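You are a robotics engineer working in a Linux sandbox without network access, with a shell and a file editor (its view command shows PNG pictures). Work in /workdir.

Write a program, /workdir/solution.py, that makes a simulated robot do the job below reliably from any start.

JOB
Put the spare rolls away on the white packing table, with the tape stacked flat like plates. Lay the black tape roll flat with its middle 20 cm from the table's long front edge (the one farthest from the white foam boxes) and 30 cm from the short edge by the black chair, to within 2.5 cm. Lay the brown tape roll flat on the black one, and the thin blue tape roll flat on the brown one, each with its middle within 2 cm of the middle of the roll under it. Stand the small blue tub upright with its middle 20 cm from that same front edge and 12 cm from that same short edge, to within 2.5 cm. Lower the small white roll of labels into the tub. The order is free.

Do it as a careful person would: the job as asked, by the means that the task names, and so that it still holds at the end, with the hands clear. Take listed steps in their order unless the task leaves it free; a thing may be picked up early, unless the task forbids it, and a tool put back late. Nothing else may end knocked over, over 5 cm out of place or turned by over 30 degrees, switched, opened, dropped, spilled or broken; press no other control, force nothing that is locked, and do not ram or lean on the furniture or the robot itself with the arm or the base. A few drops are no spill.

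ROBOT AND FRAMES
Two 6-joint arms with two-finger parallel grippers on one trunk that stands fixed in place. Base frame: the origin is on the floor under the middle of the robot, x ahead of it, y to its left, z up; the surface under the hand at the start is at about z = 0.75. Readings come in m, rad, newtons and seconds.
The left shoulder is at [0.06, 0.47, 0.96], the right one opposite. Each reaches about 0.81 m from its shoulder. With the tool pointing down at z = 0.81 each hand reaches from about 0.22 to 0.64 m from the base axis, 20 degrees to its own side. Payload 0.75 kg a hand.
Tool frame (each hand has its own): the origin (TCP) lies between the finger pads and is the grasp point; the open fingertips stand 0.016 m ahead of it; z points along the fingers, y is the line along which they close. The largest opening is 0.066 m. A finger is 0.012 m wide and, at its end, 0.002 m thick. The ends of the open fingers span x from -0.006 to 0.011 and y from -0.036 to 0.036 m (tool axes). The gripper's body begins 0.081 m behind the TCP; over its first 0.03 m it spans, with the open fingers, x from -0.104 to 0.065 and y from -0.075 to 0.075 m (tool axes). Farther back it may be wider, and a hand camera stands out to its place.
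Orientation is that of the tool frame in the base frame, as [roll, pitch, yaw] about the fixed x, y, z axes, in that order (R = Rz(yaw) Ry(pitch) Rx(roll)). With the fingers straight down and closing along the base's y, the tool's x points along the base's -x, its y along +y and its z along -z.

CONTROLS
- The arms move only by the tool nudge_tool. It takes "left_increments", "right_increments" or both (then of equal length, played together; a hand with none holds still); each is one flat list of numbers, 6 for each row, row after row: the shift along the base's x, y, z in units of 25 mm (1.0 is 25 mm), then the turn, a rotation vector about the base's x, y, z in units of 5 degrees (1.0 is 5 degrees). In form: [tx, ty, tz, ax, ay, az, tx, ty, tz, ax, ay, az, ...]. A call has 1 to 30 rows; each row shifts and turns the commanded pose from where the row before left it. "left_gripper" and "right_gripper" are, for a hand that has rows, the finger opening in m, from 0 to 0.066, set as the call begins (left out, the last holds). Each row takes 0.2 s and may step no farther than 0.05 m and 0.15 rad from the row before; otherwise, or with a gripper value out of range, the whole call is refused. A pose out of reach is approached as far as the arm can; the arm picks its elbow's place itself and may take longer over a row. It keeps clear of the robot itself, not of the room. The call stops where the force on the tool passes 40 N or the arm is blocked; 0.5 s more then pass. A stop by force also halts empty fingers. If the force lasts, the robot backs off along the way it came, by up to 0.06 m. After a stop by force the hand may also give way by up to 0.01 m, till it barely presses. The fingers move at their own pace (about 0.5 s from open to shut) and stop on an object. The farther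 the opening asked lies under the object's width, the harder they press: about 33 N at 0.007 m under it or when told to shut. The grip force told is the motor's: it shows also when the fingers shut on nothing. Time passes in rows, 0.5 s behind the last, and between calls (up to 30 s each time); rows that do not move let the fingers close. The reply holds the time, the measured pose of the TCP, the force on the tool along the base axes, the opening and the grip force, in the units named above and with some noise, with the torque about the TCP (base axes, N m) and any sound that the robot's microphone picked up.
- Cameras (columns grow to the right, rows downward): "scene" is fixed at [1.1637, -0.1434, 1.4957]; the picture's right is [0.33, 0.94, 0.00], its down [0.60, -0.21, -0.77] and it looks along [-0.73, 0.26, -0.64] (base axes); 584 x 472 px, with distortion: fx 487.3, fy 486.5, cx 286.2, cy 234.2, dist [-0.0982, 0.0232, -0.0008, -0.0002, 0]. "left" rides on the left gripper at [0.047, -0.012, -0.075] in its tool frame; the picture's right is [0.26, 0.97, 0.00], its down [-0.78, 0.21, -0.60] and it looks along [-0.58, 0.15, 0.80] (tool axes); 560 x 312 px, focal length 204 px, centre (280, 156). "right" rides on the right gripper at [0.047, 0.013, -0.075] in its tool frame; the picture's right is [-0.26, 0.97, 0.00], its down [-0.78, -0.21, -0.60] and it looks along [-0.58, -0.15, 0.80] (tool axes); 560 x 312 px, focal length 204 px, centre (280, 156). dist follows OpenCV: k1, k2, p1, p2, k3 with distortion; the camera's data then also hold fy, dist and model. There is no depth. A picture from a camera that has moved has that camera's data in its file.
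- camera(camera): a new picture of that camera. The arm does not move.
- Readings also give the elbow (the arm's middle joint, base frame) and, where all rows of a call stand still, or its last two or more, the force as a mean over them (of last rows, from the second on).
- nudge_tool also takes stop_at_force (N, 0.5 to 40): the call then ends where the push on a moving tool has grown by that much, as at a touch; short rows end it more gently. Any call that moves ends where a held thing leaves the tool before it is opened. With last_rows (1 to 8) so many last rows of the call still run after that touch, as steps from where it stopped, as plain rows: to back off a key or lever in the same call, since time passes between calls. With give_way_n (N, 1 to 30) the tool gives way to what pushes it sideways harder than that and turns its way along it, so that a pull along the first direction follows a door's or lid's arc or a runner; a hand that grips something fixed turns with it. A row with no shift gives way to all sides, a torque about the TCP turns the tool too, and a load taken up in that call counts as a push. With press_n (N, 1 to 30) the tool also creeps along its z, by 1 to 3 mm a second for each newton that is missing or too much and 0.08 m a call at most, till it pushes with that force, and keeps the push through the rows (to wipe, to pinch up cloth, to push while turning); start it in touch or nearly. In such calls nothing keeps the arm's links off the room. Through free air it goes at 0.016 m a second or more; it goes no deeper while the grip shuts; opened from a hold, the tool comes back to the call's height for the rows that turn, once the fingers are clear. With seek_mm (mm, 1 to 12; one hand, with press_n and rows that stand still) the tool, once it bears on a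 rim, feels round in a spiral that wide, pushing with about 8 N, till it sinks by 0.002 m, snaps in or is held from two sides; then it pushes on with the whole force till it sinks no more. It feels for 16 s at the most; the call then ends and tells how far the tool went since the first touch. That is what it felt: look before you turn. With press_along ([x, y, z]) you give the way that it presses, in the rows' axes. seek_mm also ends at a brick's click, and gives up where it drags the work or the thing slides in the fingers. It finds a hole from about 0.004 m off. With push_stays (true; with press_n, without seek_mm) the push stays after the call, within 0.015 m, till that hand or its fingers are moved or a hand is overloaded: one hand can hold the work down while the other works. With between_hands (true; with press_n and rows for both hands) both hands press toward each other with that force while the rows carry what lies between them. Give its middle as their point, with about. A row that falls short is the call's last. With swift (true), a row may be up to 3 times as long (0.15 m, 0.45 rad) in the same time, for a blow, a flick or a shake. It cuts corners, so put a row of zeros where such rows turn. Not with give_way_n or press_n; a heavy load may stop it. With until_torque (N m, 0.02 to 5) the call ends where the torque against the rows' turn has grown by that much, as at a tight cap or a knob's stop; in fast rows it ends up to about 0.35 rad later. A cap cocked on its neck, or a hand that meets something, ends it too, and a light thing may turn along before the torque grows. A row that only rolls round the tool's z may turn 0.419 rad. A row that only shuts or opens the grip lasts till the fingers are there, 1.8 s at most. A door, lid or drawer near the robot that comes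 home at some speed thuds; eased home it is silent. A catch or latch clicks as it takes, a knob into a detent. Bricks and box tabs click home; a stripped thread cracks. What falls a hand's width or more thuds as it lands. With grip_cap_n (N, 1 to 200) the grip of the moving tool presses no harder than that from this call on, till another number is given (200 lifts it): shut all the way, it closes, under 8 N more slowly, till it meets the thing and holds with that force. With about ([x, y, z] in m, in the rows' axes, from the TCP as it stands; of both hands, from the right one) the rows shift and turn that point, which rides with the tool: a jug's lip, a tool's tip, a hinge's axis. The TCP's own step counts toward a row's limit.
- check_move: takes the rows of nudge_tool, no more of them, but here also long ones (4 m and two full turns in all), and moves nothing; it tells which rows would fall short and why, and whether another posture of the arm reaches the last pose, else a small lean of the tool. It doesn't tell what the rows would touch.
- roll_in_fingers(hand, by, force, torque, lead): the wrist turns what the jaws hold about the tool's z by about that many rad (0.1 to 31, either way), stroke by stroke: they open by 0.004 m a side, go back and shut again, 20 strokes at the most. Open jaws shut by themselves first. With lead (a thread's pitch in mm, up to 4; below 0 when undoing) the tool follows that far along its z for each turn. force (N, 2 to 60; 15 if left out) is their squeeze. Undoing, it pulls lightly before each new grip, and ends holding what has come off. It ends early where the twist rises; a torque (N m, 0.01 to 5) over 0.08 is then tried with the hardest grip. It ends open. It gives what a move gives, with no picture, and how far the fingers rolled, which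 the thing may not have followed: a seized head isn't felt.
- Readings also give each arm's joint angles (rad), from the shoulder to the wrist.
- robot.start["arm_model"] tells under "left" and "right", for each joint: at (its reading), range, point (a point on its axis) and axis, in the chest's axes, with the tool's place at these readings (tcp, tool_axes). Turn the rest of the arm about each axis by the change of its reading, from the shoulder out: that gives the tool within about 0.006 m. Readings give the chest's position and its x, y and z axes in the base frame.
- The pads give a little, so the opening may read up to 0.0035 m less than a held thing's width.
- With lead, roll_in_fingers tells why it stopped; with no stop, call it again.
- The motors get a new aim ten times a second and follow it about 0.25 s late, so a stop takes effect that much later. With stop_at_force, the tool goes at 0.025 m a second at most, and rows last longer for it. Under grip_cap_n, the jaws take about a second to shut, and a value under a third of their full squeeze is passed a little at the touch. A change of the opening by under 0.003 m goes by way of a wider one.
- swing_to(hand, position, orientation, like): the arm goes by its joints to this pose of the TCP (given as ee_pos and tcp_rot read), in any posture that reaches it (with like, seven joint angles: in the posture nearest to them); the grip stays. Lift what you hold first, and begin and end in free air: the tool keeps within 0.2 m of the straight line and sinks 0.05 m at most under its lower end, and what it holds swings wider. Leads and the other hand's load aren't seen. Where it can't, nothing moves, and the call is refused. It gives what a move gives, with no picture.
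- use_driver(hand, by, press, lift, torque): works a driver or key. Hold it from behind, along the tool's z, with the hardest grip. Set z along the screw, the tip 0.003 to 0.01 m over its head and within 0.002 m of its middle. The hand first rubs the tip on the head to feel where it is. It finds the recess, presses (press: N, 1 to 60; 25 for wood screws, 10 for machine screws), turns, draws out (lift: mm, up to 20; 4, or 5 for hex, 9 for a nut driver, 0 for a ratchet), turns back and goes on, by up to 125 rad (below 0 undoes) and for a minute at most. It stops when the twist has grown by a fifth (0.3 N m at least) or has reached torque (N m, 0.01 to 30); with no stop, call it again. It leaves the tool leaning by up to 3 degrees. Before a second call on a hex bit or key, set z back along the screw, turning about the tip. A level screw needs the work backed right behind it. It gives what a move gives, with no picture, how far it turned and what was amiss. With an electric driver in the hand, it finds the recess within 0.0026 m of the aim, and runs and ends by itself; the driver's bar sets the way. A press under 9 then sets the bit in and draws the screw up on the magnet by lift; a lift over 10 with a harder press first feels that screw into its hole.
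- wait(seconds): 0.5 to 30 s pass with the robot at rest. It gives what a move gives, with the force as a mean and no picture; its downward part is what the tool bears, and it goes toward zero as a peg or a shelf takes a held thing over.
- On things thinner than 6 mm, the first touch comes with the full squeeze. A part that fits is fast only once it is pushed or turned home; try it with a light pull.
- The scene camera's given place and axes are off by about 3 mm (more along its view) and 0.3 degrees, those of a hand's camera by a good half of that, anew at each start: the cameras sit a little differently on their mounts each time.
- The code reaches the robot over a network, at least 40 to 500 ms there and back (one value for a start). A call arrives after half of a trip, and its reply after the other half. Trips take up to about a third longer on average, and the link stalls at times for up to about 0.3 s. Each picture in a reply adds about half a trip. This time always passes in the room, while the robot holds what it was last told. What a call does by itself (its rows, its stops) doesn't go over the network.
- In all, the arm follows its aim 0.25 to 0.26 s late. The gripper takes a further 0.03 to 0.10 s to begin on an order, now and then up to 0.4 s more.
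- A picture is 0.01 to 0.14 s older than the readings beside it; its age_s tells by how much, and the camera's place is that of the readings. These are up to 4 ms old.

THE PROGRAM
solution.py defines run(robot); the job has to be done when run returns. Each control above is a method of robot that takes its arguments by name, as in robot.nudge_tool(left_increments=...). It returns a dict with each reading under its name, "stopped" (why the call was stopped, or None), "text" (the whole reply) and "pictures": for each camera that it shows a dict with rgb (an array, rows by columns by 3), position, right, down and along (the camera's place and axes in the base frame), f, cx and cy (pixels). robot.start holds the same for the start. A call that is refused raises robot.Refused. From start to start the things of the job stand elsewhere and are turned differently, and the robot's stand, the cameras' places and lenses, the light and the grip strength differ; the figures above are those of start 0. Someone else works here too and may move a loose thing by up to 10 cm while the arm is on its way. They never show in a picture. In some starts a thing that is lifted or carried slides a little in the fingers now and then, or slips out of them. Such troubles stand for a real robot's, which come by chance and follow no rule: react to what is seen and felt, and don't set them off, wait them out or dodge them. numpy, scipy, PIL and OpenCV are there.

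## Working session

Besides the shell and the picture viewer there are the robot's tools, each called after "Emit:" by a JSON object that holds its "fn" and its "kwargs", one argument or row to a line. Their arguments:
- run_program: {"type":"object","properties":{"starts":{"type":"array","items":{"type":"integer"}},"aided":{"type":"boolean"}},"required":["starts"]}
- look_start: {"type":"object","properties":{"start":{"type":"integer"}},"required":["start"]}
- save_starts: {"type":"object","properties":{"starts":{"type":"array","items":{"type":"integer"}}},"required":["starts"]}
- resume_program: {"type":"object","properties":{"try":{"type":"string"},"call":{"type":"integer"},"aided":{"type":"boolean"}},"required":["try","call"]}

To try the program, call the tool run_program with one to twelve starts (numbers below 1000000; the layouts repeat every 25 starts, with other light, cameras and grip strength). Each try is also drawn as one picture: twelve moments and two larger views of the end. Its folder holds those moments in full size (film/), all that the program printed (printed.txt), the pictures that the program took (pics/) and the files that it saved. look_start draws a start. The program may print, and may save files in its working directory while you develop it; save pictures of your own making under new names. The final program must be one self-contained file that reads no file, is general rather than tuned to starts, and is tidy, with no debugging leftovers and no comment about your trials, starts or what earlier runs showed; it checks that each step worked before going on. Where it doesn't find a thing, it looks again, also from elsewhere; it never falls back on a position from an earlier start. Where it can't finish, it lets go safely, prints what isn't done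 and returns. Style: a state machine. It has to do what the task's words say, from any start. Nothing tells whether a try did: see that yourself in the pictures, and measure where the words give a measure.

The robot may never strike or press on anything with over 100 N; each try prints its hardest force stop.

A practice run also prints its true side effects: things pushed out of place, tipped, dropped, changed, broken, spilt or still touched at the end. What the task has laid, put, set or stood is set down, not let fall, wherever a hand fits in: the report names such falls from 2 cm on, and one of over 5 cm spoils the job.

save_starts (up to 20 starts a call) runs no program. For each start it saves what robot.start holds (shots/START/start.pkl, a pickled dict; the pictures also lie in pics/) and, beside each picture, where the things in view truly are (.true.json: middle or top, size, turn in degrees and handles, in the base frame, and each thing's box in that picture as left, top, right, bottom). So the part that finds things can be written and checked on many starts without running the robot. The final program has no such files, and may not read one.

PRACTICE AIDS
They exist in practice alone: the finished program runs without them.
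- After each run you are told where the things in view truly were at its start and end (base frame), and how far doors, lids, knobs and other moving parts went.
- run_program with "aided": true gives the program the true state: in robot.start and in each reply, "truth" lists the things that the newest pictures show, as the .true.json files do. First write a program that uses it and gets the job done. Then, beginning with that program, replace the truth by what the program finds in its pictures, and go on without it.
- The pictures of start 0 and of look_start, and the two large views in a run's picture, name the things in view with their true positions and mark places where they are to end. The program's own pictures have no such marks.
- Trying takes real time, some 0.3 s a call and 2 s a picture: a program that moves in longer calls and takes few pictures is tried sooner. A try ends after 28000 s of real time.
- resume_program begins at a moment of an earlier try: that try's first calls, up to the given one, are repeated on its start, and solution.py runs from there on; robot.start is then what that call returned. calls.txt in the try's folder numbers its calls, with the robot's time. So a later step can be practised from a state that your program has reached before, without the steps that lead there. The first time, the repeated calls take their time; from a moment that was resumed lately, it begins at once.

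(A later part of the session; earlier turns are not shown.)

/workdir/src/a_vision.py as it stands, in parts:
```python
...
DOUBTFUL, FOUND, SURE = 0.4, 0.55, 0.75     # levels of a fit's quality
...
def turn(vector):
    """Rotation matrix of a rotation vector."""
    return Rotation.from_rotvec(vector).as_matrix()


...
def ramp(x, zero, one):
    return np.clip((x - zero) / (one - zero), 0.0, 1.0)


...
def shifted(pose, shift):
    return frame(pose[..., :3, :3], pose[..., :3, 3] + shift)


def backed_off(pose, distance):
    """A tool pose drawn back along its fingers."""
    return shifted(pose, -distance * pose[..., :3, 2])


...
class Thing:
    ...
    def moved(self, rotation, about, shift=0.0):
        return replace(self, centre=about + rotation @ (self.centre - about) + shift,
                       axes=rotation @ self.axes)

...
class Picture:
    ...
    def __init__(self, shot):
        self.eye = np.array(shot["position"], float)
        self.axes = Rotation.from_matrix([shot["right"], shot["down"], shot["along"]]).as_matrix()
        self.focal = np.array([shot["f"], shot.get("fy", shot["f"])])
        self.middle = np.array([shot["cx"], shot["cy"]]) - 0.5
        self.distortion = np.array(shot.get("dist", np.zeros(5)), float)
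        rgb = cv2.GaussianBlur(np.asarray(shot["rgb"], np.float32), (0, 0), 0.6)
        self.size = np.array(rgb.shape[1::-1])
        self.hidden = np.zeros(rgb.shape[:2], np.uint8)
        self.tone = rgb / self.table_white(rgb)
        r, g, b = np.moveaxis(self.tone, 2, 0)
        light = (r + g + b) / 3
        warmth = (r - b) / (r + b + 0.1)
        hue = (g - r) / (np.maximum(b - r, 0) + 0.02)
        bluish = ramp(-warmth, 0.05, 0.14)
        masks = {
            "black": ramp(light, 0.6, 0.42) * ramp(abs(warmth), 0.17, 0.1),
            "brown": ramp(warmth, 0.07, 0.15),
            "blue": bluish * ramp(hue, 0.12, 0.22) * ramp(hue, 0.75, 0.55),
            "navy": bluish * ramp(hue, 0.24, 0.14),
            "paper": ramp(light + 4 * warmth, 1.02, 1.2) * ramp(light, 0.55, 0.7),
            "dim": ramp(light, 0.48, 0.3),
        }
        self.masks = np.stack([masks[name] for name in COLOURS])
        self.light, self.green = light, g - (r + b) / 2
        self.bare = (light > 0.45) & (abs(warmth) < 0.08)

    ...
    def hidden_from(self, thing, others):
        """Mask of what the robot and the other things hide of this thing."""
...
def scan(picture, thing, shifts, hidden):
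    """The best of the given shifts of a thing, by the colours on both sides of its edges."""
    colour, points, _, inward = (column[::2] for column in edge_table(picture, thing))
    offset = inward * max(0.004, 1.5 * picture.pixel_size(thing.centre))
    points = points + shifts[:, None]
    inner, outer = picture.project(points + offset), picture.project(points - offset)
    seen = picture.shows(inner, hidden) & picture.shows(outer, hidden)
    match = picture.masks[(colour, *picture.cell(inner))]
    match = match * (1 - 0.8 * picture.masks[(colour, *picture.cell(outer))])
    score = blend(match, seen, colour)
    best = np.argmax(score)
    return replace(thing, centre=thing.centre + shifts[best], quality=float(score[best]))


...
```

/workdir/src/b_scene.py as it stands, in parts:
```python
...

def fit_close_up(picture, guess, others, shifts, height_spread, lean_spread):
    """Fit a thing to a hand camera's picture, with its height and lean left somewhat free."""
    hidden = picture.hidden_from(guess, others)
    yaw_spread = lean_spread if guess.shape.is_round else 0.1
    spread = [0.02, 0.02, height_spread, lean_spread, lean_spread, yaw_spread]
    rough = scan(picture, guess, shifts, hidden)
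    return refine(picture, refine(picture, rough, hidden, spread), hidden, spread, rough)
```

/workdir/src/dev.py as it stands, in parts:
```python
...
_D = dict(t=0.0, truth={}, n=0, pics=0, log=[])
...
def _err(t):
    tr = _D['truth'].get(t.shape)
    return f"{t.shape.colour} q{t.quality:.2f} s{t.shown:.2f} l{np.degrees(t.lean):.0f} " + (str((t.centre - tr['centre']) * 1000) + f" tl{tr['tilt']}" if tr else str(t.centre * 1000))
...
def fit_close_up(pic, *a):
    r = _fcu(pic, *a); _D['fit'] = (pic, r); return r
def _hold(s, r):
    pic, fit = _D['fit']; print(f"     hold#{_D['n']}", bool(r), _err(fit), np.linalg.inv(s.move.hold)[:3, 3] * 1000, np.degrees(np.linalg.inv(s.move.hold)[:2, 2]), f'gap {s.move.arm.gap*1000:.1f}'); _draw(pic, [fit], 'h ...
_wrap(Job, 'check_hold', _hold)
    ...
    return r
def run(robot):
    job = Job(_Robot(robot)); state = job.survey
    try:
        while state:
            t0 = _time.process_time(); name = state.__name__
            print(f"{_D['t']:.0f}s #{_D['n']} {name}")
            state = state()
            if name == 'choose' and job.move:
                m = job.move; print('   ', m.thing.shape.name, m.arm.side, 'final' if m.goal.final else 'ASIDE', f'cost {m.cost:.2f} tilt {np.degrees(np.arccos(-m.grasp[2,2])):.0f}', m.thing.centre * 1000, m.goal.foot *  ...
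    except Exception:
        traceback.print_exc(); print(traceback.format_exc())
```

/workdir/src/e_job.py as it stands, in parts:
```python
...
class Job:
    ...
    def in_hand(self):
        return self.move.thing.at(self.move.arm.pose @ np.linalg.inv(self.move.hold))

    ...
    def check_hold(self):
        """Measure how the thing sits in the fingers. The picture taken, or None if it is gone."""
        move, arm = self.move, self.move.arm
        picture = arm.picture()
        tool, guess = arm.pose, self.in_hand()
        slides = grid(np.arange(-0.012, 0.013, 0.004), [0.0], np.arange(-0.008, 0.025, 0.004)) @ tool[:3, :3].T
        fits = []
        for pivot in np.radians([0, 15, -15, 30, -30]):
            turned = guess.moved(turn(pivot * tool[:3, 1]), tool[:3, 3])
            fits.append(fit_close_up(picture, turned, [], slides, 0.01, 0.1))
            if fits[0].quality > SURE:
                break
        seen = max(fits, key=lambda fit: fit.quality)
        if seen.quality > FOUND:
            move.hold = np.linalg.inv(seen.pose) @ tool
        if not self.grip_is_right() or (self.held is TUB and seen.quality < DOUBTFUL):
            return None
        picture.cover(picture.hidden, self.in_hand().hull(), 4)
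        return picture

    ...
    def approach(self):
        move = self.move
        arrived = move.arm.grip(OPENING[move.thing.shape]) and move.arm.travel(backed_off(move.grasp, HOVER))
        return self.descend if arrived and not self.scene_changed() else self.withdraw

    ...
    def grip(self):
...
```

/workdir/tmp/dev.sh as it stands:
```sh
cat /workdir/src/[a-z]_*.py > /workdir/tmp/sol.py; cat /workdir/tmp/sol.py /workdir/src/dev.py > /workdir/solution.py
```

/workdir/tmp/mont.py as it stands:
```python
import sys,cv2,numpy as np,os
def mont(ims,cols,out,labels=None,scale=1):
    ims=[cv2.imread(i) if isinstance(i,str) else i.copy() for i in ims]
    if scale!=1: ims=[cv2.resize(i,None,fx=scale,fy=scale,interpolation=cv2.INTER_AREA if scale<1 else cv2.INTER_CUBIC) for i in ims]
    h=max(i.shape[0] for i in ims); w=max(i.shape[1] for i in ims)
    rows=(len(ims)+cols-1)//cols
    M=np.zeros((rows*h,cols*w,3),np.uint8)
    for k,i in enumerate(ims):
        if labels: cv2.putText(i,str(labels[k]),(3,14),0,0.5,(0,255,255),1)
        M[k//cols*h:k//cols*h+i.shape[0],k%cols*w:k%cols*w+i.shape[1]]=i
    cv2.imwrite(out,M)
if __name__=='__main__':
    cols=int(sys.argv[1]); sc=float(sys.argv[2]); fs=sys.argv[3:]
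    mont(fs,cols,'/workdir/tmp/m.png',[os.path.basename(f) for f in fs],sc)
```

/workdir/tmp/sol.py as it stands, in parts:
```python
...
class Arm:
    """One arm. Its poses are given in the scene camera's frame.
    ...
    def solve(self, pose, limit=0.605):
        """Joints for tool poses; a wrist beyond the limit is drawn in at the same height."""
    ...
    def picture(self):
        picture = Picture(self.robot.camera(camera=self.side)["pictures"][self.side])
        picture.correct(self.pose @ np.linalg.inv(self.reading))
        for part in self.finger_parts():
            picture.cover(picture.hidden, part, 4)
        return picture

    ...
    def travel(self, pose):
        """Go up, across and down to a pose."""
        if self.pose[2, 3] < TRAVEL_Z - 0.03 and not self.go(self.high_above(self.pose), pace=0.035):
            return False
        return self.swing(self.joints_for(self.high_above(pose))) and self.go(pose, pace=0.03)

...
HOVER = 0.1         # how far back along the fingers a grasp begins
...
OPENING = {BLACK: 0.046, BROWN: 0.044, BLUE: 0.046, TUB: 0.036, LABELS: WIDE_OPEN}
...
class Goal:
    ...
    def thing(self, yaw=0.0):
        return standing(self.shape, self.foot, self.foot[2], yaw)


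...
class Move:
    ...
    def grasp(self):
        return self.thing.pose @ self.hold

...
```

View /workdir/tmp/m.png

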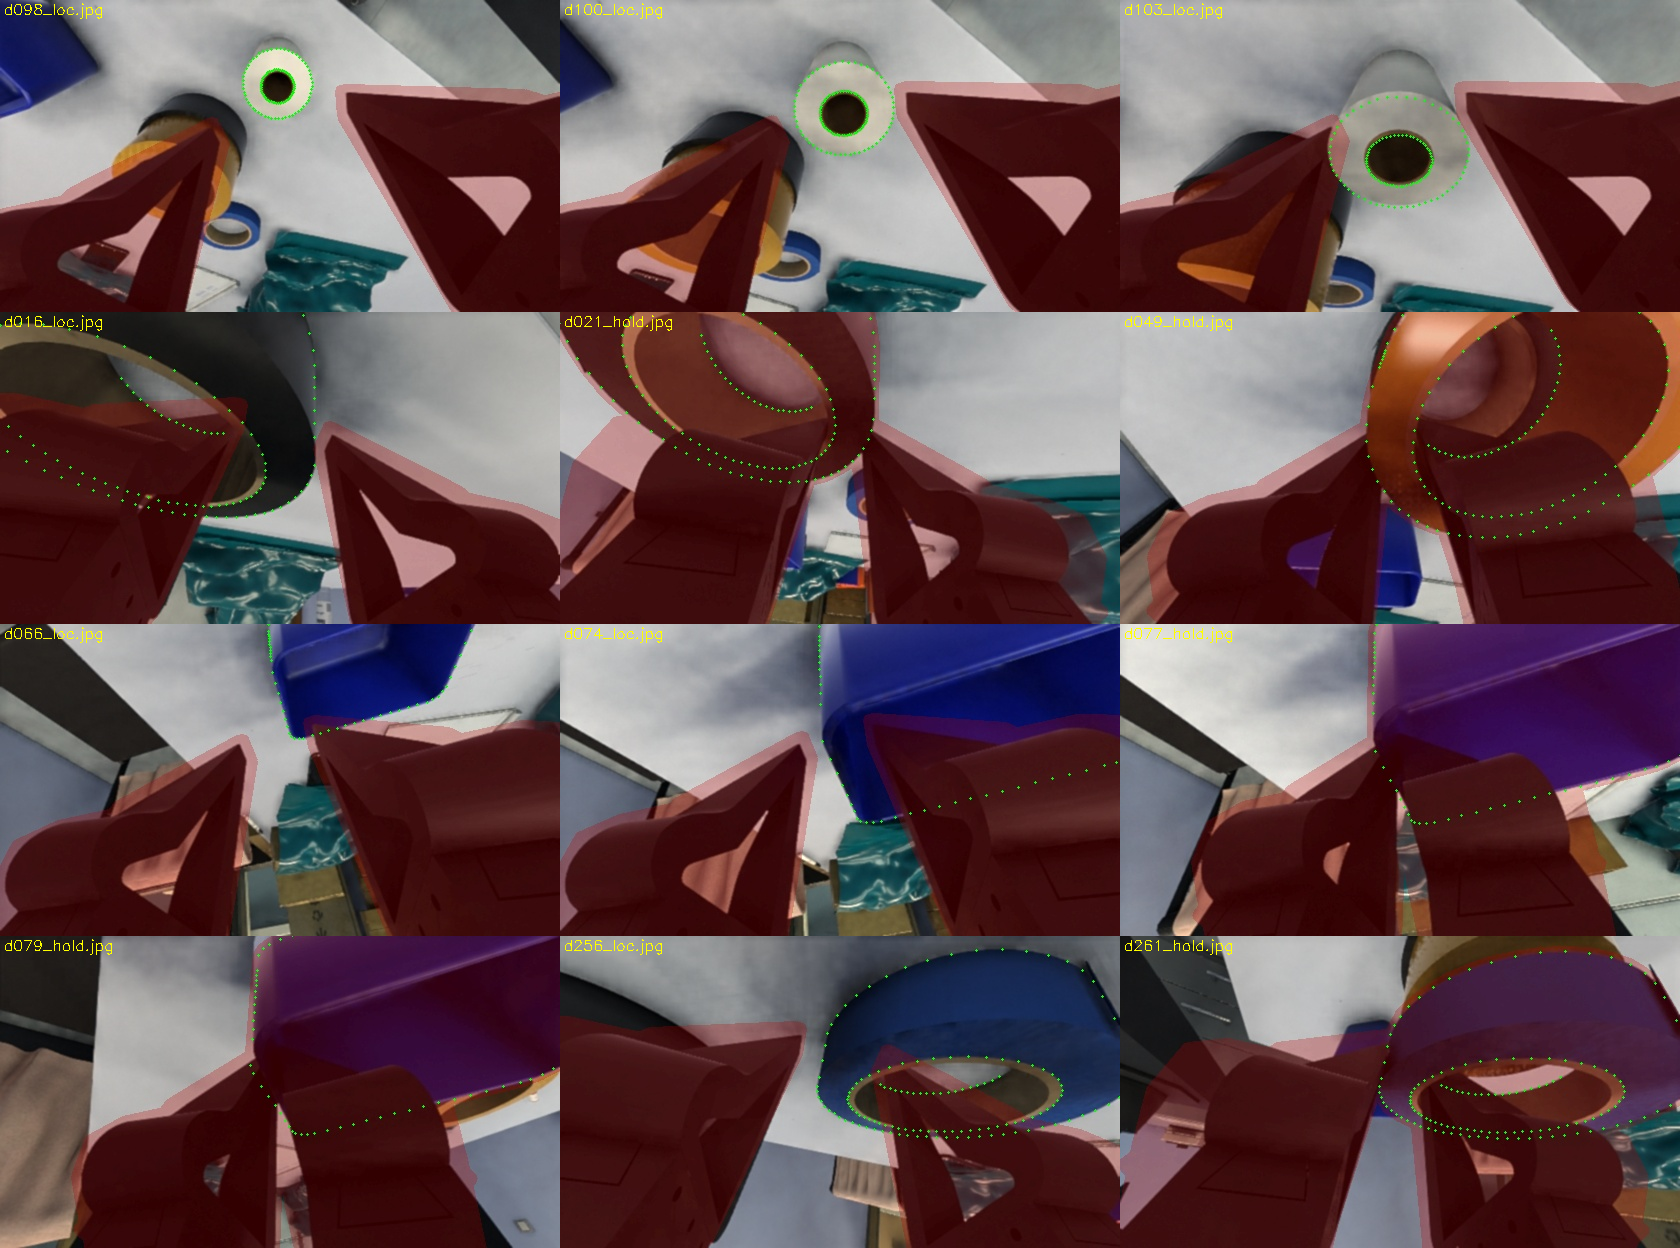

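```bash
cd /workdir && python - <<'EOF'
def sub(f,a,b,n=1):
    s=open(f).read(); assert a in s,(f,a); open(f,'w').write(s.replace(a,b) if n==0 else s.replace(a,b,n))
sub('src/a_vision.py','''            "paper": ramp(light + 4 * warmth, 1.02, 1.2) * ramp(light, 0.55, 0.7),
''','''            "paper": np.maximum(ramp(light + 4 * warmth, 1.02, 1.2) * ramp(light, 0.55, 0.7),
                                ramp(warmth, 0.015, 0.04) * ramp(warmth, 0.16, 0.11) * ramp(light, 0.3, 0.45)),
''')
sub('src/a_vision.py','''    best = np.argmax(score)
''','''    best = np.argmax(score * np.exp(-np.sum(shifts ** 2, 1) / 0.12 ** 2))
''')
sub('src/b_scene.py','''def fit_close_up(picture, guess, others, shifts, height_spread, lean_spread):
    """Fit a thing to a hand camera's picture, with its height and lean left somewhat free."""
    hidden = picture.hidden_from(guess, others)
    yaw_spread = lean_spread if guess.shape.is_round else 0.1
    spread = [0.02, 0.02, height_spread, lean_spread, lean_spread, yaw_spread]
''','''def fit_close_up(picture, guess, others, shifts, height_spread, lean_spread):
    """Fit a thing to a hand camera's picture, with its height and lean left somewhat free."""
    hidden = picture.hidden_from(guess, others)
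    yaw_spread = lean_spread if guess.shape.is_round else max(lean_spread, 0.03)
    spread = [2 * height_spread, 2 * height_spread, height_spread, lean_spread, lean_spread, yaw_spread]
''')
sub('src/e_job.py','''        fits = []
        for pivot in np.radians([0, 15, -15, 30, -30]):
            turned = guess.moved(turn(pivot * tool[:3, 1]), tool[:3, 3])
            fits.append(fit_close_up(picture, turned, [], slides, 0.01, 0.1))
            if fits[0].quality > SURE:
                break
        seen = max(fits, key=lambda fit: fit.quality)
''','''        seen = fit_close_up(picture, guess, [], np.zeros((1, 3)), 0.0015, 0.02)
        if seen.quality < 0.7:
            for pivot in np.radians([0, 12, -12, 25, -25]):
                turned = guess.moved(turn(pivot * tool[:3, 1]), tool[:3, 3])
                slid = fit_close_up(picture, turned, [], slides, 0.004, 0.08)
                seen = slid if slid.quality > seen.quality + 0.05 else seen
''')
sub('src/e_job.py','''        arrived = move.arm.grip(OPENING[move.thing.shape]) and move.arm.travel(backed_off(move.grasp, HOVER))
''','''        view = shifted(backed_off(move.grasp, HOVER), 0.025 * move.grasp[:3, 0])
        arrived = move.arm.grip(OPENING[move.thing.shape]) and move.arm.travel(view)
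''')
sub('src/dev.py','''def run(robot):
''','''_drive = Arm.drive
def drive(s, path, free=True):
    b = (s.joints.copy(), s.heading.copy(), s.sag.copy(), s.solve(s.aim))
    r = _drive(s, path, free)
    _D['log'].append((s.side, free, r, *b, np.array(path), s.joints.copy(), s.heading.copy(), s.solve(s.aim), s.gap))
    return r
Arm.drive = drive
def run(robot):
''')
s=open('src/dev.py').read()
s+="    pickle.dump(_D['log'], open('joints.pkl', 'wb'))\n"
s=s.replace('''pic, fit = _D['fit']; print(f"     hold#{_D['n']}", bool(r), _err(fit),''','''pic, fit = _D['fit']; fit = replace(s.in_hand(), quality=max(_D['qs'][-6:] if len(_D['qs']) else [0]), shown=fit.shown); print(f"     hold#{_D['n']}", bool(r), np.round(_D['qs'], 2).tolist(), _err(fit),''')
s=s.replace("_D['fit'] = (pic, r); return r","_D['qs'] = (_D['qs'] if _D.get('fit', [0])[0] is pic else []) + [r.quality]; _D['fit'] = (pic, r); return r")
open('src/dev.py','w').write(s)
EOF
cat > tmp/sub.py <<'EOF'
def sub(f,a,b,n=1):
    f='/workdir/src/'+f; s=open(f).read(); assert a in s,(f,a); open(f,'w').write(s.replace(a,b) if n==0 else s.replace(a,b,n))
EOF
sh tmp/dev.sh
```

```text
(no output)
```

Emit:
{"fn": "run_program", "kwargs": {
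  "starts": [3,9,24],
  "aided": true
}}

```text
start 3: the program ran to its end; ended at 238 s after 156 calls; force stops 0; side effects: none; picture: runs/007_start3/film.png
truly, at the start (base frame, m): duct tape middle [0.325, 0.25, 0.774], turned -90.0 degrees; front packing table strip top [0.315, 0.397, 0.75], turned -90.0 degrees; packing tape roll middle [0.291, -0.066, 0.774], turned 162.0 degrees; masking tape middle [0.534, 0.18, 0.762], turned 8.0 degrees; blue tub middle [0.501, 0.026, 0.794], turned -90.0 degrees; label roll middle [0.272, 0.102, 0.787], turned 130.0 degrees; blue tray top [0.501, 0.026, 0.754], turned -90.0 degrees
truly, at the end (base frame, m): duct tape middle [0.388, 0.094, 0.774], turned -92.0 degrees; front packing table strip top [0.315, 0.397, 0.75], turned -90.0 degrees; packing tape roll middle [0.39, 0.093, 0.822], turned -179.0 degrees; masking tape middle [0.393, 0.094, 0.858], turned -21.0 degrees; blue tub middle [0.395, -0.09, 0.794], turned -44.0 degrees; label roll middle [0.397, -0.088, 0.791], turned 127.0 degrees; kitchen scale tare button middle [0.155, -0.964, 0.839], slid to -0.0 (shut 0.0, open 0.002); crossed-out label middle [-0.009, -0.97, 0.821], turned -90.0 degrees; shipping label middle [-0.063, -0.97, 0.821], turned -90.0 degrees; marker pen middle [0.335, 0.55, 0.759], turned -90.0 degrees; label backing sheet middle [-0.09, -0.97, 0.82], turned -90.0 degrees; shipping label middle [-0.117, -0.97, 0.821], turned -90.0 degrees; left grey cupboard door middle [0.073, -0.877, 0.65], turned to 0.0 degrees (shut 0.0, open 108.0); kitchen scale middle [0.21, -1.05, 0.829], turned 180.0 degrees
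truly, parts that move: left grey cupboard door turns from 0 (shut) to 108 (open) degrees: 0 at the start, 0 to 0 on the way, 0 at the end; kitchen scale tare button slides from 0 (shut) to 2 (open) mm: -0 at the start, -0 to -0 on the way, -0 at the end
 []
199s #128 choose
    blue tape roll left final cost 0.03 tilt 0 [534.1 171.7 762.5] [390.7  86.1 846. ]
199s #128 approach
     go#131 miss [-1.3  0.4  1.4] F [ 1.3 -2.2  4.8] gap 46.0 
     find#132 brown q0.81 s0.84 l0 [ 0.8 -7.1 -0. ] tl0 | blue q0.75 s1.00 l0 [ 0.1 -8.4  0.5] tl0 | navy q0.72 s1.00 l0 [ 0.9 -9.  -0. ] tl0 | paper q0.96 s1.00 l0 [ 1. -7. -0.] tl0 []
209s #132 descend
     calib ['blue 0.91 2'] [ 0.2  0.  -0.2 -0.7  1.4 -0.6] [ 2.8 -6.5]
     locate#133 blue q0.91 s0.68 l0 [ 0.  -6.7  0.3] tl0 [-0.   1.6 -0.2]
     go#134 miss [-0.7  0.6  1.3] F [-17.7   8.8   3.2] gap 46.0 
     calib ['blue 0.87 1'] [ 0.1  0.  -0.2 -0.7  1.4 -0.6] [ 3.  -6.5]
     locate#135 blue q0.90 s0.50 l0 [-0.1 -7.1  0.4] tl0 [-0.2  1.1 -0.1]
     go#136 miss [ 3.4 -2.   1.8] F [-2.6  0.9  4.8] gap 46.0 contact?
     go#137 miss [ 1.3 -1.3  1. ] F [-19.    9.1   4.1] gap 46.0 
     calib [] [ 0.1  0.  -0.2 -0.7  1.4 -0.6] [ 3.  -6.5]
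     locate#138 blue q0.80 s0.43 l0 [-0.2 -7.2  0.5] tl0 [-0.3  1.   0. ]
215s #138 grip
217s #139 lift
     go#140 miss [ 0.9 -0.7  5.2] F [ 0.5 -0.2 -9.8] gap 15.5 
     hold#141 True [0.66, 0.64, 0.68, 0.7, 0.72, 0.65] blue q0.72 s0.33 l2 [-0.3 -6.4  0.4] tl1 [  4.  -44.7   8.3] [-0.6  0.5] gap 15.5
218s #141 carry
     go#142 miss [ 0.9  5.1 -2.5] F [ 14.8 -16.5  -4.8] gap 15.5 
222s #142 align
     hold#143 True [0.81] blue q0.81 s0.34 l1 [-1. -7.  0.] tl1 [  4.7 -45.2  13.4] [-0.7 -0.3] gap 15.5
     find#144 navy q0.73 s1.00 l0 [ 1. -9. -0.] tl0 | paper q0.96 s1.00 l0 [ 1. -7. -0.] tl0 []
     calib ['paper 0.84 4'] [ 0.1  0.  -0.2 -0.7  1.4 -0.7] [ 3.  -6.8]
     go#145 miss [ 0.3 -0.2 -2.9] F [ 3.3 -2.9  4.5] gap 15.4 
     go#146 miss [ 0.5 -0.9  0.4] F [ 0.9 -0.9  4.6] gap 15.4 
224s #146 lower
     go#147 miss [-1.1 -0.8 -0.8] F [ 1.7 -2.   5.8] gap 15.4 contact?
     go#148 miss [-1.  -0.6 -2.3] F [ 3.3 -1.   7.4] gap 15.4 contact?
     go#149 miss [-1.6 -0.  -6.6] F [ 7.4 -6.8 17.5] gap 15.4 contact?
227s #149 check_rest
227s #150 release
228s #151 withdraw
     go#152 miss [ 1.2 -0.3 -1.3] F [ 1.9 -0.7 -8.1] gap 46.2 
230s #152 survey
     go#153 miss [ 0.9 -0.9  1.6] F [ 1.6 -2.  -8.7] gap 46.2 
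     go#155 miss [1.1 1.5 0.4] F [ 0.3 13.4  4.9] gap 46.2 
     find#156 black q0.73 s0.25 l0 [-0.2 -6.6 -0. ] tl0 | brown q0.62 s0.20 l0 [ 0.2 -7.7 -0. ] tl0 | blue q0.94 s0.78 l0 [ 0.4 -8.   0.5] tl0 | navy q0.74 s1.00 l0 [ 0.9 -9.  -0. ] tl0 | paper q0.96 s1.00 l0 [ 1. -7. -0.] tl0 []
238s #156 choose
238s #156 finish

start 9: the program ran to its end; ended at 270 s after 185 calls; force stops 0; side effects: none; picture: runs/007_start9/film.png
truly, at the start (base frame, m): duct tape middle [0.264, 0.3, 0.774], turned -90.0 degrees; front packing table strip top [0.315, 0.447, 0.75], turned -90.0 degrees; packing tape roll middle [0.251, -0.018, 0.774], turned 107.0 degrees; masking tape middle [0.538, 0.229, 0.762], turned -110.0 degrees; blue tub middle [0.576, 0.079, 0.794], turned -90.0 degrees; label roll middle [0.221, 0.165, 0.787], turned -89.0 degrees; blue tray top [0.576, 0.079, 0.754], turned -90.0 degrees
truly, at the end (base frame, m): duct tape middle [0.382, 0.142, 0.774], turned -106.0 degrees; front packing table strip top [0.315, 0.447, 0.75], turned -90.0 degrees; packing tape roll middle [0.384, 0.141, 0.822], turned 120.0 degrees; masking tape middle [0.387, 0.136, 0.858], turned -140.0 degrees; blue tub middle [0.379, -0.036, 0.794], turned -141.0 degrees; label roll middle [0.38, -0.039, 0.791], turned -134.0 degrees; kitchen scale tare button middle [0.155, -0.914, 0.839], slid to -0.0 (shut 0.0, open 0.002); crossed-out label middle [-0.009, -0.92, 0.821], turned -90.0 degrees; shipping label middle [-0.063, -0.92, 0.821], turned -90.0 degrees; marker pen middle [0.274, 0.6, 0.759], turned -90.0 degrees; label backing sheet middle [-0.09, -0.92, 0.82], turned -90.0 degrees; shipping label middle [-0.117, -0.92, 0.821], turned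 -90.0 degrees; kitchen scale middle [0.21, -1.0, 0.829], turned 180.0 degrees; left grey cupboard door middle [0.073, -0.827, 0.65], turned to 0.0 degrees (shut 0.0, open 108.0); shipping label middle [-0.171, -0.92, 0.821], turned -90.0 degrees
truly, parts that move: left grey cupboard door turns from 0 (shut) to 108 (open) degrees: 0 at the start, 0 to 0 on the way, 0 at the end; kitchen scale tare button slides from 0 (shut) to 2 (open) mm: -0 at the start, -0 to -0 on the way, -0 at the end
r q0.86 s1.00 l0 [ 3.1  2.5 -0.5] tl0 []
237s #157 descend
     calib ['blue 0.87 0'] [-0.9  0.2  0.3  4.1  0.2 -0.1] [ 3.  -2.2]
     locate#158 blue q0.87 s0.67 l0 [0.6 2.9 0.8] tl0 [0.1 0.2 0.3]
     go#159 miss [-3.2 -0.9  0.9] F [-19.5   6.8   3.2] gap 45.8 
     go#160 miss [2.5 1.6 5. ] F [24.2 -8.6 -6.5] gap 45.8 
     go#161 miss [-0.  -0.3 -1. ] F [-1.3  0.1 -9.1] gap 45.8 
     calib ['blue 0.91 1'] [-0.9  0.2  0.3  4.1  0.2 -0.1] [ 3.  -2.1]
     locate#162 blue q0.91 s0.50 l0 [0.5 2.8 1. ] tl0 [-0.   0.1  0.5]
     go#163 miss [ 1.5 -1.7  0. ] F [-12.    5.    4.8] gap 45.8 contact?
     go#164 miss [-3.3  1.1 -1.9] F [-20.4   8.    2.9] gap 45.8 
     go#165 miss [ 3.  -1.4  3.1] F [23.8 -8.1 -6.7] gap 45.8 
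     go#166 miss [-3.3  3.3 -3.2] F [ 8.9 -3.5 -6.6] gap 45.8 
     go#167 miss [ 4.  -0.7  3.3] F [22.7 -8.2 -7.6] gap 45.8 
     calib ['blue 0.83 1'] [-0.9  0.2  0.3  4.1  0.2 -0.1] [ 3.  -2.1]
     locate#168 blue q0.86 s0.49 l0 [0.5 2.6 1. ] tl0 [-0.1 -0.1  0.5]
247s #168 grip
249s #169 lift
     go#170 miss [-0.4 -0.5  1.7] F [ -0.4   0.1 -10.1] gap 15.3 
     hold#171 True [0.84] blue q0.84 s0.32 l1 [-0.   3.3  0.9] tl0 [  2.6 -47.5   5.9] [-0.1  0.5] gap 15.3
250s #171 carry
     go#172 miss [-1.2 -1.4 -4.8] F [ 15.6 -12.9  -2.5] gap 15.3 
254s #172 align
     hold#173 True [0.13, 0.49, 0.5, 0.47, 0.49, 0.41] blue q0.50 s0.32 l0 [ 2.2  2.8 10.3] tl1 [  2.6 -47.5   5.9] [-0.1  0.5] gap 15.3
     find#174  []
     calib [] [-0.9  0.2  0.3  4.1  0.2 -0.1] [ 3.  -2.1]
     go#175 miss [ 1.3 -1.8 -0.7] F [ 3.  -1.2  7. ] gap 15.3 
255s #175 lower
     go#176 miss [-1.6  3.1 -5.4] F [-13.   11.6   5.5] gap 15.3 contact?
     go#177 miss [ -2.7   3.9 -12.5] F [ 4.3 -1.4 23.4] gap 15.3 contact?
257s #177 check_rest
257s #178 release
259s #179 withdraw
     go#180 miss [ 0.7  2.4 -1.2] F [-0.6  0.7 -9.2] gap 46.0 
261s #180 survey
     go#181 miss [ 0.8 -1.  -0.2] F [-0.8  0.  -8.5] gap 46.0 
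     go#183 miss [ 3.7 -0.2  3.4] F [ 1.7 -0.2  6.5] gap 46.0 
     find#184 black q0.92 s0.28 l0 [ 1.8 -0.  -0. ] tl0 | brown q0.89 s0.00 l0 [ 2.   1.5 -0. ] tl0 | blue q0.75 s0.70 l0 [1.7 3.5 0.5] tl0 | navy q0.58 s0.51 l0 [ 2.2  5.1 -0. ] tl0 | paper q0.92 s0.86 l0 [ 3.2  2.  -0.5] tl0 []
     find#185 black q0.92 s0.28 l0 [ 1.8 -0.  -0. ] tl0 | brown q0.76 s0.19 l0 [ 2.4 -0.  -0. ] tl0 | blue q0.77 s0.72 l0 [2.  2.5 0.5] tl0 | navy q0.60 s0.47 l0 [ 2.3  4.9 -0. ] tl0 | paper q0.92 s0.86 l0 [ 3.2  2.  -0.5] tl0 []
268s #185 choose
268s #185 finish

start 24: the program ran to its end; ended at 261 s after 174 calls; force stops 0; side effects: none; picture: runs/007_start24/film.png
truly, at the start (base frame, m): duct tape middle [0.271, 0.25, 0.774], turned -90.0 degrees; front packing table strip top [0.315, 0.397, 0.75], turned -90.0 degrees; packing tape roll middle [0.244, -0.047, 0.774], turned -22.0 degrees; masking tape middle [0.572, 0.169, 0.762], turned -161.0 degrees; blue tub middle [0.519, -0.105, 0.794], turned -90.0 degrees; label roll middle [0.215, 0.121, 0.787], turned -176.0 degrees; blue tray top [0.519, -0.105, 0.754], turned -90.0 degrees
truly, at the end (base frame, m): duct tape middle [0.389, 0.092, 0.774], turned -92.0 degrees; front packing table strip top [0.315, 0.397, 0.75], turned -90.0 degrees; packing tape roll middle [0.388, 0.091, 0.822], turned -3.0 degrees; masking tape middle [0.39, 0.091, 0.858], turned 165.0 degrees; blue tub middle [0.386, -0.094, 0.794], turned -50.0 degrees; label roll middle [0.386, -0.094, 0.791], turned 124.0 degrees; kitchen scale tare button middle [0.155, -0.964, 0.839], slid to -0.0 (shut 0.0, open 0.002); marker pen middle [0.281, 0.55, 0.759], turned -90.0 degrees; crossed-out label middle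 [-0.009, -0.97, 0.821], turned -90.0 degrees; shipping label middle [-0.063, -0.97, 0.821], turned -90.0 degrees; label backing sheet middle [-0.09, -0.97, 0.82], turned -90.0 degrees; shipping label middle [-0.117, -0.97, 0.821], turned -90.0 degrees; left grey cupboard door middle [0.073, -0.877, 0.65], turned to 0.0 degrees (shut 0.0, open 108.0); kitchen scale middle [0.21, -1.05, 0.829], turned 180.0 degrees
truly, parts that move: left grey cupboard door turns from 0 (shut) to 108 (open) degrees: 0 at the start, 0 to 0 on the way, 0 at the end; kitchen scale tare button slides from 0 (shut) to 2 (open) mm: -0 at the start, -0 to -0 on the way, -0 at the end
 2'] [-0.2 -0.2  0.1  0.2 -0.9  2.3] [-2.4 -6.8]
     locate#146 blue q0.89 s0.67 l0 [-1.5 -8.8 -1.1] tl0 [ 0.6  0.6 -1.6]
     go#147 miss [0.5 0.1 0.8] F [-19.    9.3   2.9] gap 45.9 
     calib ['blue 0.88 2'] [-0.2 -0.2  0.2  0.2 -0.9  2.3] [-2.3 -6.8]
     locate#148 blue q0.88 s0.52 l0 [-2.2 -9.5 -1.3] tl0 [-0.1 -0.1 -1.8]
     go#149 miss [-0.3 -1.1  0.1] F [-18.9   9.2   4.9] gap 45.9 contact?
     go#150 miss [-0.7 -0.9  0.1] F [-13.9   7.6   4.3] gap 45.9 
     calib [] [-0.2 -0.2  0.2  0.2 -0.9  2.3] [-2.3 -6.8]
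     locate#151 blue q0.85 s0.43 l0 [-2.4 -9.7 -1.4] tl0 [-0.3 -0.3 -1.9]
225s #151 grip
227s #152 lift
     go#153 miss [ 2.5 -1.3  7.3] F [  0.6  -0.2 -10.7] gap 15.4 
     hold#154 True [0.86] blue q0.86 s0.31 l1 [-2.  -9.4 -1.6] tl1 [  5.1 -46.1   8.7] [-10.4   0.1] gap 15.4
228s #154 carry
     go#155 miss [-1.2  3.2 -6. ] F [ 14.7 -15.5  -2.7] gap 15.4 
232s #155 align
     hold#156 True [0.85] blue q0.85 s0.31 l0 [-2.5 -9.2 -0.7] tl0 [  6.4 -46.8   8.8] [-10.5   0.2] gap 15.4
     find#157 navy q0.78 s1.00 l0 [-1.2 -9.5 -0. ] tl0 | paper q0.96 s1.00 l0 [-3.2 -8.4 -0.4] tl0 []
     calib [] [-0.2 -0.2  0.2  0.2 -0.9  2.3] [-2.3 -6.8]
     go#158 miss [ 0.6 -0.4 -2.1] F [ 1.5 -1.7  5.4] gap 15.4 
234s #158 lower
     go#159 miss [-0.2 -1.4  2.6] F [-5.1  5.3  1.1] gap 15.4 contact?
     go#160 miss [-0.9 -0.2 -1.6] F [1.4 0.3 8. ] gap 15.4 contact?
     go#161 miss [-2.   1.5 -5.7] F [ 7.3 -5.8 15.1] gap 15.2 contact?
237s #161 check_rest
237s #162 release
239s #163 withdraw
     go#164 miss [-1.2  0.6 -1.8] F [ 0.5  0.4 -9.1] gap 46.1 
240s #164 survey
     go#165 miss [-0.9  0.5  0.5] F [ 0.5 -1.1 -8.2] gap 46.1 
     go#167 miss [ 1.  -1.   2.3] F [ 0.2 -0.5  7.1] gap 46.1 
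     find#168 black q0.89 s0.25 l0 [-2.7 -9.3 -0. ] tl0 | brown q0.78 s0.00 l0 [-2.3 -8.9 -0. ] tl0 | blue q0.89 s0.70 l0 [-1.9 -8.9  0.5] tl0 | navy q0.80 s1.00 l0 [-1.1 -9.5 -0. ] tl0 | paper q0.96 s1.00 l0 [-3.2 -8.4 -0.4] tl0 []
     find#169 black q0.91 s0.24 l0 [-2.7 -9.3 -0. ] tl0 | brown q0.78 s0.00 l0 [-2.3 -8.9 -0. ] tl0 | blue q0.91 s0.72 l0 [-1.9 -9.   0.5] tl0 | navy q0.79 s1.00 l0 [-1.2 -9.5 -0. ] tl0 | paper q0.96 s1.00 l0 [-3.2 -8.4 -0.4] tl0 []
248s #169 search
     go#171 miss [0.3 0.5 0.7] F [-7.7  9.6 -6.3] gap 46.1 
     calib ['blue 0.95 3'] [-0.2 -0.2  0.2  0.2 -0.9  2.6] [-2.3 -7.1]
     find#172 brown q0.55 s0.23 l0 [-0.4 -3.3 -0. ] tl0 []
     go#174 miss [ 0.9 -0.5 -0.2] F [ 3.1 12.1  6. ] gap 46.1 
261s #174 choose
261s #174 finish
```

```bash
cd /workdir; cat > tmp/brief.sh <<'EOF'
grep -v -e '^     go' -e '^     calib' $1/printed.txt | grep -v -E '^[0-9]+s #[0-9]+ (choose|descend|grip|lift|withdraw|release|check_rest|lower|align)$' | sed -e 's/ tl0//g; s/ l0//g' | cut -c1-230
EOF
sh tmp/brief.sh runs/007_start3 | head -60; grep hold runs/007_start9/printed.txt runs/007_start24/printed.txt | cut -c10-200;  cd runs/007_start9 && python ../../tmp/mont.py 3 1 d171_hold.jpg d173_hold.jpg ../007_start3/d141_hold.jpg $(ls *hold.jpg | sed -n 7,8p) $(ls ../007_start3/*hold.jpg | sed -n 7,8p) $(ls ../007_start24/*hold.jpg | sed -n 7,8p)
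```

```text
0s #0 survey
     find#5 black q0.87 s1.00 [ 0.3 -7.7 -0. ] | brown q0.90 s1.00 [ 0.6 -7.3 -0. ] | blue q0.74 s0.88 [ 0.  -8.4  0.5] | navy q0.72 s1.00 [ 1.3 -7.9 -0. ] | paper q0.90 s1.00 [ 0.7 -7.6 -0. ] ['black', 'brown', 'blue', 'navy', 'p
    black tape roll left final cost 0.02 tilt 0 [325.3 242.3 774. ] [386.1  83.  750. ]
11s #5 approach
     find#9 black q0.90 s1.00 [ 0.4 -7.9 -0. ] | brown q0.89 s1.00 [ 0.6 -7.3 -0. ] | blue q0.75 s0.88 [ 0.  -8.4  0.5] | navy q0.74 s1.00 [ 1.3 -7.8 -0. ] | paper q0.89 s1.00 [ 0.7 -7.6 -0. ] []
     locate#10 black q0.90 s0.73 [-2.8 -4.9 -0.1] [-3.1  2.8 -0.1]
     locate#13 black q0.87 s0.74 [-1.7 -6.1  0.2] [-2.   1.7  0.2]
     locate#16 black q0.77 s0.59 [-1.4 -6.4  0.4] [-1.7  1.3  0.4]
     hold#19 True [0.74] black q0.74 s0.44 [-1.5 -6.1  0.1] [-0.8 47.8  7.7] [0.2 0.1] gap 17.6
33s #19 carry
     hold#21 True [0.14, 0.8, 0.83, 0.81, 0.3, 0.36] black q0.83 s0.50 l6 [-2.1 -6.8  0.8] tl6 [-0.4 46.1 27.3] [0.5 6.4] gap 18.5
     find#22 brown q0.91 s1.00 [ 0.6 -7.3 -0. ] | blue q0.72 s0.88 [ 0.  -8.4  0.5] | navy q0.65 s1.00 [ 1.1 -6.5 -0. ] []
   STOPPED call 23 stopped in row 5 (left hand): the held thing left the tool; the commanded pose is now the measured one
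40s #23 rise
     hold#25 False [0.08, 0.78, 0.79, 0.8, 0.11, 0.78] black q0.80 s0.60 l1 [-2.3 -6.9  1.7] [ 2.5 45.  57. ] [1.6 7.3] gap 0.0
40s #25 lost
44s #27 survey
     find#32 black q0.84 s0.93 [ 0.  -7.1 -0. ] | brown q0.89 s1.00 [ 0.6 -7.3 -0. ] | blue q0.73 s0.87 [ 0.  -8.4  0.5] | navy q0.64 s1.00 [ 0.4 -6.9 -0. ] | paper q0.90 s1.00 [ 0.7 -7.7 -0. ] ['black']
    brown tape roll left final cost 0.09 tilt 10 [291.6 -73.3 774. ] [388.   86.9 798. ]
54s #32 approach
     find#37 black q0.78 s0.92 [ 0.  -7.1 -0. ] | brown q0.92 s1.00 [ 0.7 -7.3 -0. ] | blue q0.76 s0.87 [ 0.  -8.4  0.5] | navy q0.58 s1.00 [ 0.8 -6.3 -0. ] []
     locate#38 brown q0.88 s0.66 [-0.8 -7.3  1.7] [-1.4 -0.   1.7]
     locate#41 brown q0.89 s0.56 [-0.5 -7.4  1.2] [-1.1 -0.1  1.2]
     locate#44 brown q0.77 s0.42 [-0.8 -7.1  0.9] [-1.4  0.2  0.9]
     hold#47 True [0.78] brown q0.78 s0.34 l1 [-0.9 -7.   1.1] tl1 [  1.  -44.4   6.9] [-9.7 -0.1] gap 17.1
76s #47 carry
     hold#49 True [0.7, 0.68, 0.29, 0.7, 0.25, 0.3] brown q0.70 s0.31 l1 [-0.8 -5.6  0.4] [  1.7 -44.1   7.7] [-9.8  0.1] gap 17.1
     find#50 paper q0.96 s1.00 [ 0.7 -7.7 -0. ] | blue q0.61 s0.87 [ 0.  -8.4  0.5] | navy q0.60 s1.00 [ 0.9 -6.1 -0. ] []
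88s #57 survey
     find#61 black q0.84 s0.00 [ 0.  -7.1 -0. ] | brown q0.75 s0.82 [ 0.8 -6.8 -0. ] | blue q0.74 s0.87 [ 0.  -8.4  0.5] | navy q0.60 s1.00 [ 0.7 -6.2 -0. ] | paper q0.96 s1.00 [ 0.7 -7.6 -0. ] []
     find#62 black q0.84 s0.00 [ 0.  -7.1 -0. ] | brown q0.74 s0.84 [ 0.8 -6.8 -0. ] | blue q0.71 s0.86 [ 0.  -8.3  0.5] | navy q0.58 s1.00 [ 0.7 -6.1 -0. ] | paper q0.96 s1.00 [ 0.7 -7.6 -0. ] []
96s #62 search
     find#65 black q0.81 s0.25 [ 1.  -7.4 -0. ] []
    blue tub right final cost 0.89 tilt 20 [501.7  19.9 794. ] [386.1 -97.  750. ]
111s #67 approach
     find#72 blue q0.76 s0.79 [-0.1 -8.4  0.5] | navy q0.53 s0.81 [  0.7 -10.4  -0. ] []
     locate#73 navy q0.60 s0.45 [ 1.7 -0.4  0.2] [1.  5.7 0.2]
     locate#75 navy q0.79 s0.41 [-5.6 -0.5 -1.1] [-6.2  5.6 -1.1]
     locate#78 navy q0.73 s0.39 [-7.8  0.1 -0.6] [-8.5  6.2 -0.6]
     locate#82 navy q0.75 s0.31 [-11.    1.2   2.4] [-11.7   7.3   2.4]
     hold#85 True [0.7, 0.67, 0.69, 0.67, 0.39, 0.56] navy q0.70 s0.26 l1 [-11.8   1.2   3.2] [12.1 63.6 29.3] [-19.5   4.2] gap 2.5
133s #85 carry
     hold#87 True [0.7, 0.76, 0.68, 0.8, 0.5, 0.51] navy q0.80 s0.21 l1 [-3.9 -5.2 -5.3] tl5 [ 3.5 60.8 34.7] [-19.    4.3] gap 2.5
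     find#88 brown q0.77 s0.73 [ 0.7 -6.8 -0. ] | paper q0.96 s1.00 [ 0.7 -7.7 -0. ] | blue q0.73 s1.00 [ 0.1 -8.3  0.5] []
146s #95 survey
     find#99 black q0.82 s0.25 [-0.3 -6.6 -0. ] | brown q0.79 s0.84 [ 0.8 -6.8 -0. ] | blue q0.72 s1.00 [ 0.1 -8.3  0.5] | navy q0.77 s1.00 [ 0.9 -9.  -0. ] | paper q0.96 s1.00 [ 0.7 -7.7 -0. ] []
    roll of labels right final cost 0.86 tilt 20 [272.7  94.3 787. ] [ 394.9 -100.   754. ]
154s #99 approach
     find#104 brown q0.78 s0.84 [ 0.7 -6.8 -0. ] | blue q0.73 s1.00 [ 0.1 -8.3  0.5] | navy q0.77 s1.00 [ 1.  -9.2 -0. ] | paper q0.96 s1.00 [ 0.7 -7.7 -0. ] []
     locate#105 paper q0.96 s1.00 [-0.1 -7.4 -0.3] [-0.8  0.2 -0.3]
     locate#108 paper q0.96 s1.00 [-0.  -7.8 -0.4] [-0.7 -0.1 -0.4]
     locate#111 paper q0.90 s0.91 [-0.4 -8.2 -0.8] [-1.1 -0.6 -0.8]
     hold#114 True [0.83] paper q0.83 s0.78 l1 [-0.4 -9.1 -0.2] tl1 [11.3  1.4 22.9] [-20.1   0.5] gap 53.2
176s #114 carry
     hold#116 True [0.78] paper q0.78 s0.77 l1 [ -2.3 -10.5   0.5] tl1 [12.   1.8 23.1] [-20.3   0.2] gap 52.9
     find#117 blue q0.71 s1.00 [ 0.1 -8.2  0.5] | navy q0.86 s0.62 [-1.6 -6.2 -0. ] []
191s #124 survey
     find#128 black q0.81 s0.25 [-0.3 -6.6 -0. ] | brown q0.76 s0.84 [ 0.7 -6.9 -0. ] | blue q0.73 s1.00 [ 0.1 -8.3  0.5] | navy q0.71 s0.96 [ 0.9 -9.  -0. ] | paper q0.96 s1.00 [ 1. -7. -0.] []
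    blue tape roll left final cost 0.03 tilt 0 [534.1 171.7 762.5] [390.7  86.1 846. ]
199s #128 approach
start9/printed.txt:     hold#34 True [0.83] black q0.83 s0.27 l0 [-0.2  1.7 -0.1] tl0 [  5.2 -49.    7.7] [0.  0.2] gap 19.6
start9/printed.txt:     hold#36 True [0.86] black q0.86 s0.26 l0 [0.6 2.7 0.6] tl0 [  5.1 -49.1   7.9] [-0.  0.] gap 19.6
start9/printed.txt:     hold#62 True [0.84] brown q0.84 s0.29 l1 [2.8 1.6 0.9] tl1 [  5.6 -46.2   8.2] [-0.5 -0. ] gap 17.3
start9/printed.txt:     hold#64 True [0.85] brown q0.85 s0.32 l1 [0.9 3.  1.1] tl1 [  6.  -46.   10.3] [-2.  -0.1] gap 17.2
start9/printed.txt:     hold#90 True [0.52, 0.9, 0.85, 0.82, 0.63, 0.23] navy q0.90 s0.24 l2 [ 1.9  3.8 -0.1] tl1 [ 19.1 -60.9  57. ] [-19.2  -5.3] gap 2.3
start9/printed.txt:     hold#92 False [0.02, 0.02, 0.03, 0.02, 0.07, 0.03] navy q0.07 s0.34 l0 [-81.4 -37.4  30.2] tl0 [ 19.1 -60.9  57. ] [-19.2  -5.3] gap 0.0
start9/printed.txt:     hold#111 True [0.85] navy q0.85 s0.24 l1 [2.7 4.  0.1] tl1 [ 12.  -60.9  33.1] [-19.7  -4.6] gap 2.2
start9/printed.txt:     hold#113 True [0.84] navy q0.84 s0.24 l1 [3.8 1.3 0.4] tl1 [ 11.4 -61.2  32.9] [-19.8  -4.9] gap 2.7
start9/printed.txt:     hold#139 True [0.93] paper q0.93 s0.78 l1 [-0.5 -0.5  1.8] tl1 [ 5.7 -1.1 20.7] [-10.3   0.2] gap 53.4
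start9/printed.txt:     hold#141 True [0.85] paper q0.85 s0.78 l1 [1.  5.4 2.7] tl1 [ 5.6 -1.8 21.2] [-10.9  -0. ] gap 52.9
start9/printed.txt:     hold#171 True [0.84] blue q0.84 s0.32 l1 [-0.   3.3  0.9] tl0 [  2.6 -47.5   5.9] [-0.1  0.5] gap 15.3
start9/printed.txt:     hold#173 True [0.13, 0.49, 0.5, 0.47, 0.49, 0.41] blue q0.50 s0.32 l0 [ 2.2  2.8 10.3] tl1 [  2.6 -47.5   5.9] [-0.1  0.5] gap 15.3
start24/printed.txt:     hold#18 True [0.88] black q0.88 s0.29 l0 [-3.  -9.8  0.7] tl0 [  0.8 -47.7   7.2] [-0.2 -0.1] gap 17.2
start24/printed.txt:     hold#20 True [0.88] black q0.88 s0.27 l1 [ -4.8 -10.2   0.8] tl1 [  0.1 -47.4   7.7] [-0.1 -0.3] gap 17.2
start24/printed.txt:     hold#46 True [0.78] brown q0.78 s0.33 l0 [-3.6 -9.7  0.4] tl1 [  1.6 -45.3   7.8] [0.4 0.1] gap 15.7
start24/printed.txt:     hold#48 True [0.78] brown q0.78 s0.34 l0 [-1.6 -8.3 -0.1] tl0 [  1.7 -44.5   7.5] [-0.1  0.1] gap 15.7
start24/printed.txt:     hold#75 True [0.92] navy q0.93 s0.36 l1 [-2.7 -3.7  1.3] tl1 [ 2.8 59.4 34.5] [-0.6  3.9] gap 2.4
start24/printed.txt:     hold#77 True [0.92] navy q0.93 s0.36 l0 [-1.3 -4.4  0.8] tl2 [ 2.8 59.2 34.3] [-0.6  4.1] gap 2.4
start24/printed.txt:     hold#102 True [0.7, 0.65, 0.68, 0.64, 0.59, 0.59] paper q0.70 s0.79 l0 [-2.5 -9.2  1.5] tl0 [-4.4 -0.1 22.8] [10.3 -0.1] gap 52.4
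start24/printed.txt:     hold#104 True [0.8] paper q0.80 s0.79 l0 [-4.  -8.9  0.6] tl0 [-4.2 -0.8 23.1] [10.2 -0.4] gap 52.4
start24/printed.txt:     hold#129 True [0.84] paper q0.84 s0.80 l1 [-3.7 -8.9  1.4] tl0 [-1.2 -1.8 23.5] [-0.5  0.1] gap 52.4
start24/printed.txt:     hold#131 True [0.9] paper q0.90 s0.80 l1 [ -4.7 -10.4   1.8] tl1 [-1.1 -2.1 23.5] [-1.   0.4] gap 52.4
start24/printed.txt:     hold#154 True [0.86] blue q0.86 s0.31 l1 [-2.  -9.4 -1.6] tl1 [  5.1 -46.1   8.7] [-10.4   0.1] gap 15.4
start24/printed.txt:     hold#156 True [0.85] blue q0.85 s0.31 l0 [-2.5 -9.2 -0.7] tl0 [  6.4 -46.8   8.8] [-10.5   0.2] gap 15.4
```

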